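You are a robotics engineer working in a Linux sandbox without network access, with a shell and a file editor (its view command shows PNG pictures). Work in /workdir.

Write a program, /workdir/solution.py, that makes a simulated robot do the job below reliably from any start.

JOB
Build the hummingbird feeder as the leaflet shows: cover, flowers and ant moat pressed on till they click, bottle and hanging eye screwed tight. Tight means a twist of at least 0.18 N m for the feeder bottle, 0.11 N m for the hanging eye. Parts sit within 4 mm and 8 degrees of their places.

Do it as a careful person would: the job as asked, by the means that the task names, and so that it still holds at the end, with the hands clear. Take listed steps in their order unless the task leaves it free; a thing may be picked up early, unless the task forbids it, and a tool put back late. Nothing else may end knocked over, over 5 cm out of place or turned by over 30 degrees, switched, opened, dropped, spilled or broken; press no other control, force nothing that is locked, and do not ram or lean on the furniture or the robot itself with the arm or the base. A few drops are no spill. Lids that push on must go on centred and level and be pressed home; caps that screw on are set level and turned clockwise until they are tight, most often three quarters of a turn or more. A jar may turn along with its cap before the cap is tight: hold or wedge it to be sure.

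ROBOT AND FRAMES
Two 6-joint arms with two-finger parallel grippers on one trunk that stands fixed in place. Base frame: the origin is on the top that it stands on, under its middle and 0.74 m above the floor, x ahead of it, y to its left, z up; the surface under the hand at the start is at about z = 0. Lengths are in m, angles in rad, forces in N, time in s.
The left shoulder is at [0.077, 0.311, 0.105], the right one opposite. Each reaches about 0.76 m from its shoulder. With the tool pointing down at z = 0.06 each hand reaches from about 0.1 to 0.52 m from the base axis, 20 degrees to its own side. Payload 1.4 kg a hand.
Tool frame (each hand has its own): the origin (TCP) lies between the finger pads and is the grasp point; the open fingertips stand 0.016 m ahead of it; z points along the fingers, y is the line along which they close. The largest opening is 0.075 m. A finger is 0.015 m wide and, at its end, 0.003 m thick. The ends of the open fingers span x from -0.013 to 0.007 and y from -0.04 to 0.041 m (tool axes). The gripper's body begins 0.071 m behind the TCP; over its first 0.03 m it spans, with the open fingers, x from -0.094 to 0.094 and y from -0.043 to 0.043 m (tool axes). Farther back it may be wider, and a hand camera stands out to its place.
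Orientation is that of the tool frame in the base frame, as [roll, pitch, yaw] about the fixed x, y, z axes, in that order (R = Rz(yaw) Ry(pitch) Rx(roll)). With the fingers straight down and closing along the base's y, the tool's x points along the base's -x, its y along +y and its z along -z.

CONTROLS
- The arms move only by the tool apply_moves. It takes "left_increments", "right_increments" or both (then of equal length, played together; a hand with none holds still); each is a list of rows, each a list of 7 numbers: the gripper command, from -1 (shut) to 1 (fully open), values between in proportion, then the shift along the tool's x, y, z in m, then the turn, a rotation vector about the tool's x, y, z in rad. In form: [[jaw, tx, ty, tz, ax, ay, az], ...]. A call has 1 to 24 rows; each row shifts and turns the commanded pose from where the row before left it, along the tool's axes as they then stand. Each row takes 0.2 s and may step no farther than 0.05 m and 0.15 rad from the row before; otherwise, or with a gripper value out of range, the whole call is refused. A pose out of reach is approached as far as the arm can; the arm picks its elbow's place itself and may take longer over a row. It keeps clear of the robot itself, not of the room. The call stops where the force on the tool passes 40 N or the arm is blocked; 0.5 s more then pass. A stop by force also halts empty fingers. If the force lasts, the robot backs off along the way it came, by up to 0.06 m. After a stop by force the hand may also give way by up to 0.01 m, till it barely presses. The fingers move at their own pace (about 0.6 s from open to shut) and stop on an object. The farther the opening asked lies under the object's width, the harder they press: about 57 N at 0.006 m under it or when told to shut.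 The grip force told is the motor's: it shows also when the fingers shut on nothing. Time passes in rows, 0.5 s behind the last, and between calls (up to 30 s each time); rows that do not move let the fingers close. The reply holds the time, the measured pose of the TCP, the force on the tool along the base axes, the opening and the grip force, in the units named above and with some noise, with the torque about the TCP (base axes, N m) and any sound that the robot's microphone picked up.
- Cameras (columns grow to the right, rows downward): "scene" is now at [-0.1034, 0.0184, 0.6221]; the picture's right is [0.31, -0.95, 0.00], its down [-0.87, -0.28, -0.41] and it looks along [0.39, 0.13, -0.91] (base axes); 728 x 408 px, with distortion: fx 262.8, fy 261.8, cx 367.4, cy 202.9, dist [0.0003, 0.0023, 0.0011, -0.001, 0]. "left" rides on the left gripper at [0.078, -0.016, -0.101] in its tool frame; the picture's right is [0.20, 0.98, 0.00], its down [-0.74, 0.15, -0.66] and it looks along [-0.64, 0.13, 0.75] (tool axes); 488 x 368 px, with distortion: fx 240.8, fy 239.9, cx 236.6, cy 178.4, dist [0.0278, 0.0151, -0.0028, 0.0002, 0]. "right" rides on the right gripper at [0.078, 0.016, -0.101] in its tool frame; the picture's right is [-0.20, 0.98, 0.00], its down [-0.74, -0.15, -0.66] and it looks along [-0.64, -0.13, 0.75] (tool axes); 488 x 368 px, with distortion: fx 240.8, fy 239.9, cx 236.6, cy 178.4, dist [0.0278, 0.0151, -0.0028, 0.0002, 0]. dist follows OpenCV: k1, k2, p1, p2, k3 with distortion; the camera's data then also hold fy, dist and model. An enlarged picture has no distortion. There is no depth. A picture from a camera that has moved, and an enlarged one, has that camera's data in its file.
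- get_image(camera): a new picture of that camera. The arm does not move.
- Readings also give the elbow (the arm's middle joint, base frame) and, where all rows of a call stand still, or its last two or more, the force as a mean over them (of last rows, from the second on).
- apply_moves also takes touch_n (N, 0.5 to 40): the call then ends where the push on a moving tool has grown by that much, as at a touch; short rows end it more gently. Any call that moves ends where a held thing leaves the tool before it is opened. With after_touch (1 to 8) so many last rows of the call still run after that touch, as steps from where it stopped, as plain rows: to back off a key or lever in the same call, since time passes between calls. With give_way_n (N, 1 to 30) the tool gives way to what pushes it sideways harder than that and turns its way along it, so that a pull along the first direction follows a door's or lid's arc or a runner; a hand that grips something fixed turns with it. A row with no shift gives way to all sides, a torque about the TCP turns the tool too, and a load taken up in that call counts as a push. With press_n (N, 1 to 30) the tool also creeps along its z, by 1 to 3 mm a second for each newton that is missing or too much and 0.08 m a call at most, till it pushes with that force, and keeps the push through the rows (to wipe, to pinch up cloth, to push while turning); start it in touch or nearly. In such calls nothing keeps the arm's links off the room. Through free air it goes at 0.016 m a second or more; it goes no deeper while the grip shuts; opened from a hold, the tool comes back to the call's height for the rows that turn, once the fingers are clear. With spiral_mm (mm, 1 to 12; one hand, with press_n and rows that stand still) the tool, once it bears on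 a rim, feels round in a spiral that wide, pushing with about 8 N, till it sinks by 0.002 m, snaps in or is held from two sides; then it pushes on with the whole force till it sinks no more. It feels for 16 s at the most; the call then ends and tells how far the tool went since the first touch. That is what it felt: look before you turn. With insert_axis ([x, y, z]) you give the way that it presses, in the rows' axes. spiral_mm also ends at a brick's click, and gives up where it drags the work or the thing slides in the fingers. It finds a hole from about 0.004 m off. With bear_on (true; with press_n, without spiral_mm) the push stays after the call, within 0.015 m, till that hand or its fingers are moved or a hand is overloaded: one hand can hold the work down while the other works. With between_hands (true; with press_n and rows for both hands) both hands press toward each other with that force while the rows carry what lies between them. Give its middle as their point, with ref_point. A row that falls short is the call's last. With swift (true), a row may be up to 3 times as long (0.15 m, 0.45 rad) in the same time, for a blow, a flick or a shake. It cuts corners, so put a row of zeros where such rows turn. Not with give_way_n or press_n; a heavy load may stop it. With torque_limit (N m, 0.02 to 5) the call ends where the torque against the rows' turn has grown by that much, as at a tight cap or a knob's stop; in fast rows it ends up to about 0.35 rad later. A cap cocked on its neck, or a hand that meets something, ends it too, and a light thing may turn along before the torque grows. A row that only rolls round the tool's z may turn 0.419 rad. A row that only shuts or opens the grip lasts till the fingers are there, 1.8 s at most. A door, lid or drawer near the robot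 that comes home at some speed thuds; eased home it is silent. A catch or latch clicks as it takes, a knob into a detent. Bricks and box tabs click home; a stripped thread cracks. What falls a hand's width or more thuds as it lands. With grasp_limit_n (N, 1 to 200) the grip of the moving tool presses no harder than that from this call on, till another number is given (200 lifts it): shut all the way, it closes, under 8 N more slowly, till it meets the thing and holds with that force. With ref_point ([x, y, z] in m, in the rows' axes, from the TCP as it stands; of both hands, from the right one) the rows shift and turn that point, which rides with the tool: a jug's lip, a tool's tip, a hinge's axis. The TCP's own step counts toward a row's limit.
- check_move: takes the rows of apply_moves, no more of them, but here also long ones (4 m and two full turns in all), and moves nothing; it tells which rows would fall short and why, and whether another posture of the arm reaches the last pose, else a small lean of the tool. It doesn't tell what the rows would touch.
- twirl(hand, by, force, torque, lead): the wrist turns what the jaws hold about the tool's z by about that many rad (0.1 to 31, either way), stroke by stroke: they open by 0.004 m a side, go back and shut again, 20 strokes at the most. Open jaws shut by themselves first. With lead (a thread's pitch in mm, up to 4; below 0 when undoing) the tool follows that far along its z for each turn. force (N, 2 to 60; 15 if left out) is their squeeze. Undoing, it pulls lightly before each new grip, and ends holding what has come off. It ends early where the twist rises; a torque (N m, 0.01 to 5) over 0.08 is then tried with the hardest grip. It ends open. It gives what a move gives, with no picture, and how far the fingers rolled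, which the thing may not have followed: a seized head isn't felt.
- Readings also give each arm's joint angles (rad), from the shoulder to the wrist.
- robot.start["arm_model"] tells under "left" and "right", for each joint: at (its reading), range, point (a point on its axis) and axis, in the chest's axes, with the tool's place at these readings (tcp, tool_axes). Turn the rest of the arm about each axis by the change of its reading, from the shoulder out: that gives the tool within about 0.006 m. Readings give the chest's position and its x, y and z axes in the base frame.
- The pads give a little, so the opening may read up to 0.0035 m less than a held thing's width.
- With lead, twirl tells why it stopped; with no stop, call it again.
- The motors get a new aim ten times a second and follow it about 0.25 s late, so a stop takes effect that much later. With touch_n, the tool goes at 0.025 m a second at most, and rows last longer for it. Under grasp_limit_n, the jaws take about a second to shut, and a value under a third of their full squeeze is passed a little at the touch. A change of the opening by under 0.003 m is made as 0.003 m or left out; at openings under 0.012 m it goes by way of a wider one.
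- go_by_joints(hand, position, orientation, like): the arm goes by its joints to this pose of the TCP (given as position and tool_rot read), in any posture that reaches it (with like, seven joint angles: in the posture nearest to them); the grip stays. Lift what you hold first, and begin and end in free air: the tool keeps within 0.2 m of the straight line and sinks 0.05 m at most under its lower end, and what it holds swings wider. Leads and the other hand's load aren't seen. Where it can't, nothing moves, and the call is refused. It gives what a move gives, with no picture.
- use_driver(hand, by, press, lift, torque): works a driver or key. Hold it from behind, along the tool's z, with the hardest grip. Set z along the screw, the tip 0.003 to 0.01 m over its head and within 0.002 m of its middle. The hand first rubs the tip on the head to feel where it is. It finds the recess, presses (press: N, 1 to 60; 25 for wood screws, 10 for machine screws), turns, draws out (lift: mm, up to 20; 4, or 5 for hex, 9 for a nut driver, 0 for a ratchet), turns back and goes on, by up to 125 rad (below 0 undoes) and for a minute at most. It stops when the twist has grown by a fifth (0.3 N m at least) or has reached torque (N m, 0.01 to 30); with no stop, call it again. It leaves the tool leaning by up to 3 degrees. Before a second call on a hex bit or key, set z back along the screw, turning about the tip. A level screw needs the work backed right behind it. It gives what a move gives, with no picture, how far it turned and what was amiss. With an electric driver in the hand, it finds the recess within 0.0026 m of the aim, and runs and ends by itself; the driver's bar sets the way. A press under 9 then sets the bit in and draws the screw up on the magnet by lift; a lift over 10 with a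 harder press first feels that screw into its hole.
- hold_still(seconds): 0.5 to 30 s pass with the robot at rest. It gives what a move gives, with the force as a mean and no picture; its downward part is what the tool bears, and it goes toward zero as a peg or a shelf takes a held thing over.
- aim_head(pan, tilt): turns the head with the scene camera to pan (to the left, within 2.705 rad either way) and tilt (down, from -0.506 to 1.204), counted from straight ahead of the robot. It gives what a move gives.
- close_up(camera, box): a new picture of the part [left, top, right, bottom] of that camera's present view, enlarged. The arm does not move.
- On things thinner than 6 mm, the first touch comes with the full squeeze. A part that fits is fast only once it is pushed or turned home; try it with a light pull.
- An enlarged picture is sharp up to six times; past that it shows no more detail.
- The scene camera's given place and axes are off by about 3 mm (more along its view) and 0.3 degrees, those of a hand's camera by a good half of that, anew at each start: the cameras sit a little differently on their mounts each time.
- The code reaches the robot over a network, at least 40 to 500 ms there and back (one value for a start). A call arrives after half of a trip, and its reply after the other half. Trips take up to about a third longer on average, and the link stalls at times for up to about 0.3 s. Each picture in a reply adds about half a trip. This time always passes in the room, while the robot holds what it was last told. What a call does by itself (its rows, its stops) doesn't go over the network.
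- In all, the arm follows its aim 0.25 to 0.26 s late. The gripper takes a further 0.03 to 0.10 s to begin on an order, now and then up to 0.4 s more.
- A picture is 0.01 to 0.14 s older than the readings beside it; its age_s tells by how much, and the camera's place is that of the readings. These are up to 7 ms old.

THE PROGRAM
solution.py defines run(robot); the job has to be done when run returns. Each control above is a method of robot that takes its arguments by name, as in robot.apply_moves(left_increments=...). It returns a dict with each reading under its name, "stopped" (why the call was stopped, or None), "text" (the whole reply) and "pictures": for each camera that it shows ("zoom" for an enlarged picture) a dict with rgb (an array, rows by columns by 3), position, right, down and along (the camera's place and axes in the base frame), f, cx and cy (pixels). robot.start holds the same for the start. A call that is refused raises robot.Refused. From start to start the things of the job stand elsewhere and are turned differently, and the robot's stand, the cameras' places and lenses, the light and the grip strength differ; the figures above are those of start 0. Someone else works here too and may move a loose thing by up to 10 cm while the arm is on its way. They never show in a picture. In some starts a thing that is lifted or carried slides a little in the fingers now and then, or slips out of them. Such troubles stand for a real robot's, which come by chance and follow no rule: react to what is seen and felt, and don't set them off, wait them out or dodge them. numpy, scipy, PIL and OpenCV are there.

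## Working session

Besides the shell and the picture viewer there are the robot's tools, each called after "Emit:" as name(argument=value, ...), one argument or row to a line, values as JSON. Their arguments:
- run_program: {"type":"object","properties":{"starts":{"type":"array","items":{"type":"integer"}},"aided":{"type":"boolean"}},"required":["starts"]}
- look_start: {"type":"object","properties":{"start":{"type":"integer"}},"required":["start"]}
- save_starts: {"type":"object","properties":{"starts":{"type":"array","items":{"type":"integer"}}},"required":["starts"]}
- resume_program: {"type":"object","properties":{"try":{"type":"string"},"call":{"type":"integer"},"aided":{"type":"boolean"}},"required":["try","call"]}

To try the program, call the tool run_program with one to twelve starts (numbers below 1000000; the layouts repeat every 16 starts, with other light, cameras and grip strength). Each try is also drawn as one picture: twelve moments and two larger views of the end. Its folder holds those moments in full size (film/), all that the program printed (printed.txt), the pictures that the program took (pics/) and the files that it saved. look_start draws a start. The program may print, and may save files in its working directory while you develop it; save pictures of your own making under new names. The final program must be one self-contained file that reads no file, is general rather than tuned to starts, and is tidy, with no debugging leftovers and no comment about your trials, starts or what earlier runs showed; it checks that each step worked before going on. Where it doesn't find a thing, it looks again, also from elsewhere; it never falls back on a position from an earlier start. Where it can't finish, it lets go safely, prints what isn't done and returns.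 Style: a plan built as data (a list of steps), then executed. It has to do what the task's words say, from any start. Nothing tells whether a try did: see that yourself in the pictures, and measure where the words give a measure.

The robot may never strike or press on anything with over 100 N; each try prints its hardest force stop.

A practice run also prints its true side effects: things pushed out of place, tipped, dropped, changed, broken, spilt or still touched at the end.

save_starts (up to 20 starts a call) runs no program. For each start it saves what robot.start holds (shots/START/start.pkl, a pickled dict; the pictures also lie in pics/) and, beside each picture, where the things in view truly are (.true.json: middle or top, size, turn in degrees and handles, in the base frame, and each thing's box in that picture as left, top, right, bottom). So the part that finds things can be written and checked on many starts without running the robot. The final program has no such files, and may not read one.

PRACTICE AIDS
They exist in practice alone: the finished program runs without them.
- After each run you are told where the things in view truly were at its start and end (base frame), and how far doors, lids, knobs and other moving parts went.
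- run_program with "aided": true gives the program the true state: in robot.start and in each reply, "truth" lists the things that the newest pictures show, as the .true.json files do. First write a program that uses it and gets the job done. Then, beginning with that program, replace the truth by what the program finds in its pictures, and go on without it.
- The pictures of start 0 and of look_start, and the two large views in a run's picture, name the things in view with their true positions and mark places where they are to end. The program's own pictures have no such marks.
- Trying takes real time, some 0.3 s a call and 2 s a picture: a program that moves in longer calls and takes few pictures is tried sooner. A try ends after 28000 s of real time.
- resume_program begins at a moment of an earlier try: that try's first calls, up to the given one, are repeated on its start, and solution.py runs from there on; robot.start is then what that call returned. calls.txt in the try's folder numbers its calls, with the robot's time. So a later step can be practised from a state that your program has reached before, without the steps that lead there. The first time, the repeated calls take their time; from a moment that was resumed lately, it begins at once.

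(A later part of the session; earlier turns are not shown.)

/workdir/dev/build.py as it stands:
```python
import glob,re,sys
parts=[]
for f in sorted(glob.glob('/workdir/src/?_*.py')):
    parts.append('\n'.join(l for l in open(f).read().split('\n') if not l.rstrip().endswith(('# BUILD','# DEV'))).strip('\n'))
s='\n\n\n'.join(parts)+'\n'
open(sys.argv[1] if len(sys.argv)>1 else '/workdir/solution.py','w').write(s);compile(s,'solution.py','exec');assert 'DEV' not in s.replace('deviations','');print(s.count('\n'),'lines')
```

Emit:
run_program(
  starts=[48,49,50,51,52,53,54,55,56,57,58,59],
)

```text
start 48: the program ran to its end; ended at 1581 s after 1158 calls; force stops 0; side effects: none; picture: runs/034_start48/film.png
truly, at the start (base frame, m): float valve middle [0.293, 0.004, 0.009], turned -90.0 degrees; perch middle [0.4, -0.011, 0.005], turned 173.0 degrees; perch middle [0.342, -0.076, 0.005], turned 175.0 degrees; perch middle [0.416, -0.151, 0.005], turned -162.0 degrees; perch middle [0.321, -0.217, 0.005], turned 159.0 degrees; sealing ring middle [0.371, 0.363, 0.023], turned -96.0 degrees; feeder cover middle [0.187, -0.142, 0.014], turned -113.0 degrees; flower port middle [0.312, 0.512, 0.016], turned -96.0 degrees; flower port middle [0.306, 0.457, 0.016], turned -96.0 degrees; flower port middle [0.3, 0.403, 0.016], turned -96.0 degrees; flower port middle [0.294, 0.348, 0.016], turned -96.0 degrees; feeder bottle middle [0.384, 0.477, 0.059], turned -96.0 degrees; ant moat middle [0.287, -0.311, 0.017], turned -99.0 degrees; hanging eye middle [0.378, 0.422, 0.026], turned -96.0 degrees; parts board middle [0.349, 0.433, 0.011], turned -96.0 degrees; feeder dish middle [0.288, 0.15, 0.02], turned -90.0 degrees
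truly, at the end (base frame, m): perch middle [0.288, 0.229, 0.023], turned 90.0 degrees; perch middle [0.367, 0.15, 0.023], turned 0.0 degrees; perch middle [0.288, 0.072, 0.023], turned -90.0 degrees; perch middle [0.209, 0.151, 0.023], turned -180.0 degrees; feeder cover middle [0.288, 0.15, 0.042], turned -87.0 degrees; flower port middle [0.32, 0.122, 0.04], turned 108.0 degrees; flower port middle [0.26, 0.119, 0.04], turned 18.0 degrees; flower port middle [0.257, 0.179, 0.04], turned -72.0 degrees; flower port middle [0.317, 0.182, 0.04], turned 17.0 degrees; feeder bottle middle [0.288, 0.15, 0.097], turned 34.0 degrees; ant moat middle [0.288, 0.15, 0.157], turned 20.0 degrees; hanging eye middle [0.288, 0.15, 0.186], turned 143.0 degrees
FAILURE the perch is not where it was
The feeder is built.

start 49: the program ran to its end; ended at 1369 s after 1003 calls; force stops 0; side effects: none; picture: runs/034_start49/film.png
truly, at the start (base frame, m): float valve middle [0.146, 0.224, 0.009], turned -91.0 degrees; perch middle [0.218, 0.104, 0.005], turned -164.0 degrees; perch middle [0.296, -0.05, 0.005], turned 167.0 degrees; perch middle [0.433, 0.039, 0.005], turned 149.0 degrees; perch middle [0.332, -0.174, 0.005], turned 170.0 degrees; feeder cover middle [0.152, -0.047, 0.014], turned -66.0 degrees; flower port middle [0.225, 0.605, 0.016], turned -91.0 degrees; flower port middle [0.224, 0.55, 0.016], turned -91.0 degrees; flower port middle [0.223, 0.495, 0.016], turned -91.0 degrees; feeder bottle middle [0.3, 0.576, 0.059], turned -91.0 degrees; ant moat middle [0.184, -0.195, 0.017], turned -102.0 degrees; hanging eye middle [0.299, 0.521, 0.026], turned -91.0 degrees; leaflet middle [0.543, 0.352, 0.133], turned -93.0 degrees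; feeder dish middle [0.288, 0.25, 0.02], turned -90.0 degrees; parts board middle [0.269, 0.529, 0.011], turned -91.0 degrees
truly, at the end (base frame, m): perch middle [0.367, 0.251, 0.023], turned 0.0 degrees; perch middle [0.209, 0.251, 0.023], turned 180.0 degrees; perch middle [0.288, 0.329, 0.023], turned 90.0 degrees; perch middle [0.288, 0.171, 0.023], turned -90.0 degrees; feeder cover middle [0.288, 0.25, 0.042], turned 2.0 degrees; flower port middle [0.258, 0.279, 0.04], turned 107.0 degrees; flower port middle [0.259, 0.22, 0.04], turned -163.0 degrees; flower port middle [0.319, 0.222, 0.04], turned 107.0 degrees; flower port middle [0.317, 0.281, 0.04], turned -103.0 degrees; feeder bottle middle [0.288, 0.25, 0.097], turned 101.0 degrees; ant moat middle [0.288, 0.25, 0.157], turned -57.0 degrees; hanging eye middle [0.288, 0.25, 0.186], turned 166.0 degrees; parts board middle [0.269, 0.529, 0.011], turned -91.0 degrees
The feeder is built.

start 50: the program ran to its end; ended at 1790 s after 1181 calls; force stops 0; side effects: none; picture: runs/034_start50/film.png
truly, at the start (base frame, m): float valve middle [0.133, 0.013, 0.009], turned -113.0 degrees; perch middle [0.298, 0.009, 0.005], turned 179.0 degrees; perch middle [0.36, -0.103, 0.005], turned -165.0 degrees; perch middle [0.306, -0.181, 0.005], turned -167.0 degrees; perch middle [0.496, -0.162, 0.005], turned -180.0 degrees; sealing ring middle [0.271, 0.393, 0.023], turned -77.0 degrees; feeder cover middle [0.169, -0.135, 0.014], turned -86.0 degrees; flower port middle [0.166, 0.514, 0.016], turned -77.0 degrees; flower port middle [0.178, 0.46, 0.016], turned -77.0 degrees; flower port middle [0.203, 0.353, 0.016], turned -77.0 degrees; feeder bottle middle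 [0.245, 0.504, 0.059], turned -77.0 degrees; ant moat middle [0.237, -0.29, 0.017], turned -74.0 degrees; feeder dish middle [0.288, 0.15, 0.02], turned -90.0 degrees; parts board middle [0.226, 0.451, 0.011], turned -77.0 degrees; leaflet middle [0.569, 0.097, 0.133], turned -84.0 degrees
truly, at the end (base frame, m): perch middle [0.367, 0.15, 0.023], turned 0.0 degrees; perch middle [0.209, 0.15, 0.023], turned 180.0 degrees; perch middle [0.287, 0.071, 0.023], turned -90.0 degrees; perch middle [0.288, 0.229, 0.023], turned 90.0 degrees; feeder cover middle [0.288, 0.15, 0.042], turned -89.0 degrees; flower port middle [0.258, 0.18, 0.04], turned 106.0 degrees; flower port middle [0.258, 0.12, 0.04], turned 15.0 degrees; flower port middle [0.317, 0.18, 0.04], turned 16.0 degrees; flower port middle [0.318, 0.121, 0.04], turned -74.0 degrees; feeder bottle middle [0.288, 0.15, 0.097], turned 63.0 degrees; ant moat middle [0.288, 0.15, 0.157], turned 46.0 degrees; hanging eye middle [0.288, 0.15, 0.186], turned 146.0 degrees; parts board middle [0.227, 0.452, 0.011], turned -77.0 degrees
The feeder is built.

start 51: the program ran to its end; ended at 1603 s after 1153 calls; force stops 0; side effects: none; picture: runs/034_start51/film.png
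truly, at the start (base frame, m): float valve middle [0.174, -0.024, 0.009], turned -91.0 degrees; perch middle [0.285, -0.018, 0.005], turned 172.0 degrees; perch middle [0.426, -0.033, 0.005], turned -159.0 degrees; perch middle [0.321, -0.116, 0.005], turned 180.0 degrees; perch middle [0.364, -0.256, 0.005], turned -171.0 degrees; sealing ring middle [0.265, 0.335, 0.023], turned -78.0 degrees; feeder cover middle [0.171, -0.151, 0.014], turned -100.0 degrees; flower port middle [0.185, 0.351, 0.016], turned -78.0 degrees; flower port middle [0.196, 0.297, 0.016], turned -78.0 degrees; feeder bottle middle [0.242, 0.447, 0.059], turned -78.0 degrees; ant moat middle [0.237, -0.309, 0.017], turned -66.0 degrees; hanging eye middle [0.253, 0.393, 0.026], turned -78.0 degrees; parts board middle [0.222, 0.394, 0.011], turned -78.0 degrees; feeder dish middle [0.288, 0.15, 0.02], turned -90.0 degrees; leaflet middle [0.554, 0.248, 0.133], turned -89.0 degrees
truly, at the end (base frame, m): perch middle [0.367, 0.149, 0.023], turned 0.0 degrees; perch middle [0.289, 0.229, 0.023], turned 90.0 degrees; perch middle [0.209, 0.15, 0.023], turned 180.0 degrees; perch middle [0.287, 0.071, 0.023], turned -90.0 degrees; sealing ring middle [0.288, 0.15, 0.04], turned -74.0 degrees; feeder cover middle [0.288, 0.15, 0.042], turned -90.0 degrees; flower port middle [0.258, 0.18, 0.04], turned 105.0 degrees; flower port middle [0.258, 0.12, 0.04], turned -165.0 degrees; flower port middle [0.318, 0.18, 0.04], turned 15.0 degrees; flower port middle [0.318, 0.12, 0.04], turned 165.0 degrees; feeder bottle middle [0.288, 0.15, 0.097], turned 53.0 degrees; ant moat middle [0.288, 0.15, 0.157], turned 52.0 degrees; hanging eye middle [0.288, 0.15, 0.186], turned 149.0 degrees;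 parts board middle [0.222, 0.397, 0.011], turned -78.0 degrees
FAILURE the left arm was stopped on its way
FAILURE the left arm was stopped on its way
The feeder is built.

start 52: the program ran to its end; ended at 1924 s after 1160 calls; force stops 0; side effects: none; picture: runs/034_start52/film.png
truly, at the start (base frame, m): float valve middle [0.287, 0.006, 0.009], turned -102.0 degrees; perch middle [0.379, -0.011, 0.005], turned 172.0 degrees; perch middle [0.358, -0.088, 0.005], turned 154.0 degrees; perch middle [0.482, -0.181, 0.005], turned 170.0 degrees; perch middle [0.331, -0.297, 0.005], turned 172.0 degrees; sealing ring middle [0.412, 0.378, 0.023], turned -85.0 degrees; feeder cover middle [0.181, -0.151, 0.014], turned -80.0 degrees; flower port middle [0.324, 0.512, 0.016], turned -85.0 degrees; flower port middle [0.329, 0.458, 0.016], turned -85.0 degrees; flower port middle [0.334, 0.403, 0.016], turned -85.0 degrees; flower port middle [0.339, 0.348, 0.016], turned -85.0 degrees; feeder bottle middle [0.401, 0.492, 0.059], turned -85.0 degrees; ant moat middle [0.235, -0.291, 0.017], turned -114.0 degrees; hanging eye middle [0.406, 0.437, 0.026], turned -85.0 degrees; parts board middle [0.375, 0.442, 0.011], turned -85.0 degrees; feeder dish middle [0.288, 0.15, 0.02], turned -90.0 degrees
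truly, at the end (base frame, m): perch middle [0.367, 0.15, 0.023], turned 0.0 degrees; perch middle [0.288, 0.229, 0.023], turned 90.0 degrees; perch middle [0.209, 0.15, 0.023], turned 180.0 degrees; perch middle [0.288, 0.071, 0.023], turned -90.0 degrees; feeder cover middle [0.288, 0.15, 0.042], turned -90.0 degrees; flower port middle [0.318, 0.12, 0.04], turned 105.0 degrees; flower port middle [0.258, 0.12, 0.04], turned 15.0 degrees; flower port middle [0.259, 0.18, 0.04], turned -75.0 degrees; flower port middle [0.318, 0.18, 0.04], turned -45.0 degrees; feeder bottle middle [0.288, 0.15, 0.097], turned 52.0 degrees; ant moat middle [0.288, 0.15, 0.157], turned 11.0 degrees; hanging eye middle [0.288, 0.15, 0.186], turned 154.0 degrees
The feeder is built.

start 53: the program ran to its end; ended at 1769 s after 1138 calls; force stops 0; side effects: none; picture: runs/034_start53/film.png
truly, at the start (base frame, m): float valve middle [0.158, -0.006, 0.009], turned -92.0 degrees; perch middle [0.324, -0.003, 0.005], turned -150.0 degrees; perch middle [0.452, -0.111, 0.005], turned -150.0 degrees; perch middle [0.32, -0.156, 0.005], turned 162.0 degrees; perch middle [0.454, -0.261, 0.005], turned 161.0 degrees; sealing ring middle [0.395, 0.32, 0.023], turned -93.0 degrees; feeder cover middle [0.196, -0.148, 0.014], turned -75.0 degrees; flower port middle [0.327, 0.465, 0.016], turned -93.0 degrees; flower port middle [0.324, 0.411, 0.016], turned -93.0 degrees; flower port middle [0.322, 0.356, 0.016], turned -93.0 degrees; flower port middle [0.319, 0.301, 0.016], turned -93.0 degrees; feeder bottle middle [0.401, 0.434, 0.059], turned -93.0 degrees; ant moat middle [0.232, -0.309, 0.017], turned -98.0 degrees; hanging eye middle [0.398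, 0.38, 0.026], turned -93.0 degrees; parts board middle [0.368, 0.388, 0.011], turned -93.0 degrees; feeder dish middle [0.288, 0.15, 0.02], turned -90.0 degrees
truly, at the end (base frame, m): perch middle [0.367, 0.15, 0.023], turned 0.0 degrees; perch middle [0.288, 0.071, 0.023], turned -90.0 degrees; perch middle [0.209, 0.151, 0.023], turned 180.0 degrees; perch middle [0.288, 0.229, 0.023], turned 90.0 degrees; sealing ring middle [0.288, 0.15, 0.04], turned -65.0 degrees; feeder cover middle [0.288, 0.15, 0.042], turned 1.0 degrees; flower port middle [0.258, 0.179, 0.04], turned 106.0 degrees; flower port middle [0.259, 0.12, 0.04], turned 16.0 degrees; flower port middle [0.317, 0.18, 0.04], turned 16.0 degrees; flower port middle [0.318, 0.121, 0.04], turned -74.0 degrees; feeder bottle middle [0.288, 0.15, 0.097], turned 71.0 degrees; ant moat middle [0.288, 0.15, 0.157], turned 30.0 degrees; hanging eye middle [0.288, 0.15, 0.186], turned 152.0 degrees
The feeder is built.

start 54: the program ran to its end; ended at 1676 s after 1202 calls; force stops 0; side effects: none; picture: runs/034_start54/film.png
truly, at the start (base frame, m): float valve middle [0.152, 0.062, 0.009], turned -68.0 degrees; perch middle [0.34, -0.036, 0.005], turned -156.0 degrees; perch middle [0.326, -0.109, 0.005], turned -178.0 degrees; perch middle [0.388, -0.189, 0.005], turned -153.0 degrees; perch middle [0.357, -0.267, 0.005], turned 156.0 degrees; sealing ring middle [0.322, 0.374, 0.023], turned -60.0 degrees; feeder cover middle [0.18, -0.143, 0.014], turned -108.0 degrees; flower port middle [0.186, 0.46, 0.016], turned -60.0 degrees; flower port middle [0.241, 0.365, 0.016], turned -60.0 degrees; flower port middle [0.268, 0.317, 0.016], turned -60.0 degrees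; feeder bottle middle [0.264, 0.474, 0.059], turned -60.0 degrees; ant moat middle [0.275, -0.319, 0.017], turned -122.0 degrees; hanging eye middle [0.292, 0.426, 0.026], turned -60.0 degrees; leaflet middle [0.534, 0.157, 0.133], turned -87.0 degrees; feeder dish middle [0.288, 0.15, 0.02], turned -90.0 degrees; parts board middle [0.262, 0.417, 0.011], turned -60.0 degrees
truly, at the end (base frame, m): perch middle [0.367, 0.15, 0.023], turned 0.0 degrees; perch middle [0.209, 0.15, 0.023], turned 180.0 degrees; perch middle [0.288, 0.071, 0.023], turned -90.0 degrees; perch middle [0.289, 0.229, 0.023], turned 90.0 degrees; sealing ring middle [0.287, 0.151, 0.04], turned -59.0 degrees; feeder cover middle [0.288, 0.15, 0.042], turned -89.0 degrees; flower port middle [0.258, 0.179, 0.04], turned 107.0 degrees; flower port middle [0.259, 0.12, 0.04], turned 76.0 degrees; flower port middle [0.319, 0.121, 0.04], turned -74.0 degrees; flower port middle [0.317, 0.181, 0.04], turned 17.0 degrees; feeder bottle middle [0.288, 0.15, 0.097], turned 95.0 degrees; ant moat middle [0.288, 0.15, 0.157], turned 12.0 degrees; hanging eye middle [0.288, 0.15, 0.186], turned 146.0 degrees; parts board middle [0.263, 0.419, 0.011], turned -60.0 degrees
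The feeder is built.

start 55: the program ran to its end; ended at 1618 s after 1124 calls; force stops 0; side effects: none; picture: runs/034_start55/film.png
truly, at the start (base frame, m): float valve middle [0.084, 0.066, 0.009], turned -103.0 degrees; perch middle [0.357, -0.022, 0.005], turned -173.0 degrees; perch middle [0.222, 0.009, 0.005], turned 172.0 degrees; perch middle [0.352, -0.131, 0.005], turned 163.0 degrees; perch middle [0.472, -0.145, 0.005], turned -166.0 degrees; sealing ring middle [0.291, 0.348, 0.023], turned -105.0 degrees; feeder cover middle [0.195, -0.13, 0.014], turned -101.0 degrees; flower port middle [0.255, 0.504, 0.016], turned -105.0 degrees; flower port middle [0.241, 0.451, 0.016], turned -105.0 degrees; flower port middle [0.227, 0.398, 0.016], turned -105.0 degrees; flower port middle [0.212, 0.345, 0.016], turned -105.0 degrees; feeder bottle middle [0.32, 0.458, 0.059], turned -105.0 degrees; ant moat middle [0.218, -0.27, 0.017], turned -85.0 degrees; hanging eye middle [0.306, 0.405, 0.026], turned -105.0 degrees; parts board middle [0.279, 0.42, 0.011], turned -105.0 degrees; feeder dish middle [0.288, 0.15, 0.02], turned -90.0 degrees
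truly, at the end (base frame, m): float valve middle [0.288, 0.15, 0.019], turned 79.0 degrees; perch middle [0.288, 0.071, 0.023], turned -90.0 degrees; perch middle [0.367, 0.15, 0.023], turned 0.0 degrees; perch middle [0.209, 0.151, 0.023], turned 180.0 degrees; perch middle [0.288, 0.229, 0.023], turned 90.0 degrees; feeder cover middle [0.288, 0.15, 0.042], turned -89.0 degrees; flower port middle [0.317, 0.18, 0.04], turned -164.0 degrees; flower port middle [0.259, 0.12, 0.04], turned 16.0 degrees; flower port middle [0.318, 0.121, 0.04], turned -74.0 degrees; flower port middle [0.258, 0.179, 0.04], turned 166.0 degrees; feeder bottle middle [0.288, 0.15, 0.097], turned 43.0 degrees; ant moat middle [0.288, 0.15, 0.157], turned 44.0 degrees; hanging eye middle [0.288, 0.15, 0.186], turned 149.0 degrees; parts board middle [0.279, 0.421, 0.011], turned -105.0 degrees
FAILURE the left arm was stopped on its way
The feeder is built.

start 56: the program ran to its end; ended at 1586 s after 1271 calls; force stops 0; side effects: none; picture: runs/034_start56/film.png
truly, at the start (base frame, m): float valve middle [0.221, -0.026, 0.009], turned -87.0 degrees; perch middle [0.321, 0.001, 0.005], turned -140.0 degrees; perch middle [0.393, -0.029, 0.005], turned -171.0 degrees; perch middle [0.381, -0.122, 0.005], turned 178.0 degrees; perch middle [0.444, -0.252, 0.005], turned 158.0 degrees; sealing ring middle [0.389, 0.385, 0.023], turned -80.0 degrees; feeder cover middle [0.236, -0.153, 0.014], turned -104.0 degrees; flower port middle [0.292, 0.512, 0.016], turned -80.0 degrees; flower port middle [0.301, 0.458, 0.016], turned -80.0 degrees; flower port middle [0.31, 0.403, 0.016], turned -80.0 degrees; flower port middle [0.319, 0.349, 0.016],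 turned -80.0 degrees; feeder bottle middle [0.37, 0.497, 0.059], turned -80.0 degrees; ant moat middle [0.248, -0.283, 0.017], turned -92.0 degrees; hanging eye middle [0.379, 0.443, 0.026], turned -80.0 degrees; parts board middle [0.348, 0.446, 0.011], turned -80.0 degrees; feeder dish middle [0.288, 0.15, 0.02], turned -90.0 degrees
truly, at the end (base frame, m): perch middle [0.367, 0.15, 0.023], turned 0.0 degrees; perch middle [0.287, 0.071, 0.023], turned -90.0 degrees; perch middle [0.209, 0.15, 0.023], turned 180.0 degrees; perch middle [0.288, 0.229, 0.023], turned 90.0 degrees; feeder cover middle [0.288, 0.15, 0.042], turned -88.0 degrees; flower port middle [0.257, 0.179, 0.04], turned 107.0 degrees; flower port middle [0.259, 0.119, 0.04], turned 17.0 degrees; flower port middle [0.317, 0.181, 0.04], turned 17.0 degrees; flower port middle [0.319, 0.121, 0.04], turned -73.0 degrees; feeder bottle middle [0.288, 0.15, 0.097], turned 76.0 degrees; ant moat middle [0.288, 0.15, 0.157], turned -110.0 degrees; hanging eye middle [0.288, 0.15, 0.186], turned 130.0 degrees
FAILURE the eye did not enter its seat
The feeder is built.

start 57: the program ran to its end; ended at 1727 s after 1204 calls; force stops 0; side effects: none; picture: runs/034_start57/film.png
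truly, at the start (base frame, m): float valve middle [0.234, -0.001, 0.009], turned -82.0 degrees; perch middle [0.308, -0.017, 0.005], turned -170.0 degrees; perch middle [0.431, -0.052, 0.005], turned 146.0 degrees; perch middle [0.438, -0.166, 0.005], turned 163.0 degrees; perch middle [0.433, -0.276, 0.005], turned 154.0 degrees; sealing ring middle [0.4, 0.386, 0.023], turned -56.0 degrees; feeder cover middle [0.231, -0.156, 0.014], turned -82.0 degrees; flower port middle [0.258, 0.462, 0.016], turned -56.0 degrees; flower port middle [0.289, 0.417, 0.016], turned -56.0 degrees; flower port middle [0.32, 0.371, 0.016], turned -56.0 degrees; flower port middle [0.35, 0.325, 0.016], turned -56.0 degrees; feeder bottle middle [0.336, 0.481, 0.059], turned -56.0 degrees; ant moat middle [0.249, -0.281, 0.017], turned -70.0 degrees; hanging eye middle [0.367, 0.435, 0.026], turned -56.0 degrees; parts board middle [0.337, 0.425, 0.011], turned -56.0 degrees; feeder dish middle [0.288, 0.15, 0.02], turned -90.0 degrees
truly, at the end (base frame, m): perch middle [0.367, 0.15, 0.023], turned 0.0 degrees; perch middle [0.288, 0.229, 0.023], turned 90.0 degrees; perch middle [0.209, 0.15, 0.023], turned 180.0 degrees; perch middle [0.288, 0.071, 0.023], turned -90.0 degrees; feeder cover middle [0.288, 0.15, 0.042], turned -88.0 degrees; flower port middle [0.26, 0.119, 0.04], turned -163.0 degrees; flower port middle [0.319, 0.121, 0.04], turned -13.0 degrees; flower port middle [0.317, 0.18, 0.04], turned 17.0 degrees; flower port middle [0.258, 0.179, 0.04], turned -73.0 degrees; feeder bottle middle [0.288, 0.15, 0.097], turned 98.0 degrees; ant moat middle [0.288, 0.15, 0.157], turned 39.0 degrees; hanging eye middle [0.288, 0.15, 0.186], turned -30.0 degrees
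FAILURE the left arm has no clear way
FAILURE the perch is not where it was
The feeder is built.

start 58: the program ran to its end; ended at 1881 s after 1136 calls; force stops 0; side effects: none; picture: runs/034_start58/film.png
truly, at the start (base frame, m): float valve middle [0.09, 0.072, 0.009], turned -121.0 degrees; perch middle [0.263, -0.009, 0.005], turned 148.0 degrees; perch middle [0.421, -0.113, 0.005], turned 177.0 degrees; perch middle [0.343, -0.19, 0.005], turned -166.0 degrees; perch middle [0.455, -0.205, 0.005], turned -173.0 degrees; sealing ring middle [0.406, 0.317, 0.023], turned -95.0 degrees; feeder cover middle [0.176, -0.136, 0.014], turned -98.0 degrees; flower port middle [0.343, 0.465, 0.016], turned -95.0 degrees; flower port middle [0.338, 0.41, 0.016], turned -95.0 degrees; flower port middle [0.334, 0.356, 0.016], turned -95.0 degrees; flower port middle [0.329, 0.301, 0.016], turned -95.0 degrees; feeder bottle middle [0.415, 0.431, 0.059], turned -95.0 degrees; ant moat middle [0.266, -0.278, 0.017], turned -90.0 degrees; hanging eye middle [0.411, 0.377, 0.026], turned -95.0 degrees; parts board middle [0.382, 0.387, 0.011], turned -95.0 degrees; feeder dish middle [0.288, 0.15, 0.02], turned -90.0 degrees
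truly, at the end (base frame, m): perch middle [0.288, 0.229, 0.023], turned 90.0 degrees; perch middle [0.209, 0.15, 0.023], turned -180.0 degrees; perch middle [0.288, 0.072, 0.023], turned -90.0 degrees; perch middle [0.367, 0.15, 0.023], turned 0.0 degrees; sealing ring middle [0.287, 0.151, 0.04], turned -60.0 degrees; feeder cover middle [0.288, 0.15, 0.042], turned -89.0 degrees; flower port middle [0.258, 0.18, 0.04], turned 106.0 degrees; flower port middle [0.259, 0.12, 0.04], turned -164.0 degrees; flower port middle [0.318, 0.121, 0.04], turned -74.0 degrees; flower port middle [0.317, 0.181, 0.04], turned 16.0 degrees; feeder bottle middle [0.288, 0.15, 0.097], turned 65.0 degrees; ant moat middle [0.288, 0.15, 0.157], turned 7.0 degrees; hanging eye middle [0.288, 0.15, 0.186], turned 148.0 degrees
FAILURE the ring cannot be made out in the fingers
The feeder is built.

start 59: the program ran to its end; ended at 1437 s after 1086 calls; force stops 0; side effects: none; picture: runs/034_start59/film.png
truly, at the start (base frame, m): float valve middle [0.201, -0.005, 0.009], turned -90.0 degrees; perch middle [0.371, -0.029, 0.005], turned 168.0 degrees; perch middle [0.3, 0.008, 0.005], turned 146.0 degrees; perch middle [0.393, -0.127, 0.005], turned 163.0 degrees; perch middle [0.382, -0.262, 0.005], turned -144.0 degrees; sealing ring middle [0.287, 0.353, 0.023], turned -71.0 degrees; feeder cover middle [0.163, -0.125, 0.014], turned -94.0 degrees; flower port middle [0.188, 0.411, 0.016], turned -71.0 degrees; flower port middle [0.206, 0.359, 0.016], turned -71.0 degrees; flower port middle [0.224, 0.307, 0.016], turned -71.0 degrees; feeder bottle middle [0.25, 0.461, 0.059], turned -71.0 degrees; ant moat middle [0.222, -0.272, 0.017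], turned -79.0 degrees; hanging eye middle [0.268, 0.409, 0.026], turned -71.0 degrees; parts board middle [0.237, 0.406, 0.011], turned -71.0 degrees; leaflet middle [0.5, 0.268, 0.133], turned -81.0 degrees; feeder dish middle [0.238, 0.15, 0.02], turned -90.0 degrees
truly, at the end (base frame, m): perch middle [0.317, 0.15, 0.023], turned 0.0 degrees; perch middle [0.239, 0.229, 0.023], turned 90.0 degrees; perch middle [0.159, 0.151, 0.023], turned 180.0 degrees; perch middle [0.238, 0.071, 0.023], turned -90.0 degrees; sealing ring middle [0.238, 0.15, 0.04], turned -73.0 degrees; feeder cover middle [0.238, 0.15, 0.042], turned -90.0 degrees; flower port middle [0.208, 0.18, 0.04], turned 105.0 degrees; flower port middle [0.208, 0.12, 0.04], turned 15.0 degrees; flower port middle [0.268, 0.18, 0.04], turned 15.0 degrees; flower port middle [0.268, 0.12, 0.04], turned -15.0 degrees; feeder bottle middle [0.238, 0.15, 0.097], turned 57.0 degrees; ant moat middle [0.238, 0.15, 0.157], turned 64.0 degrees; hanging eye middle [0.238, 0.15, 0.186], turned 146.0 degrees; parts board middle [0.237, 0.407, 0.011], turned -71.0 degrees
The feeder is built.
```

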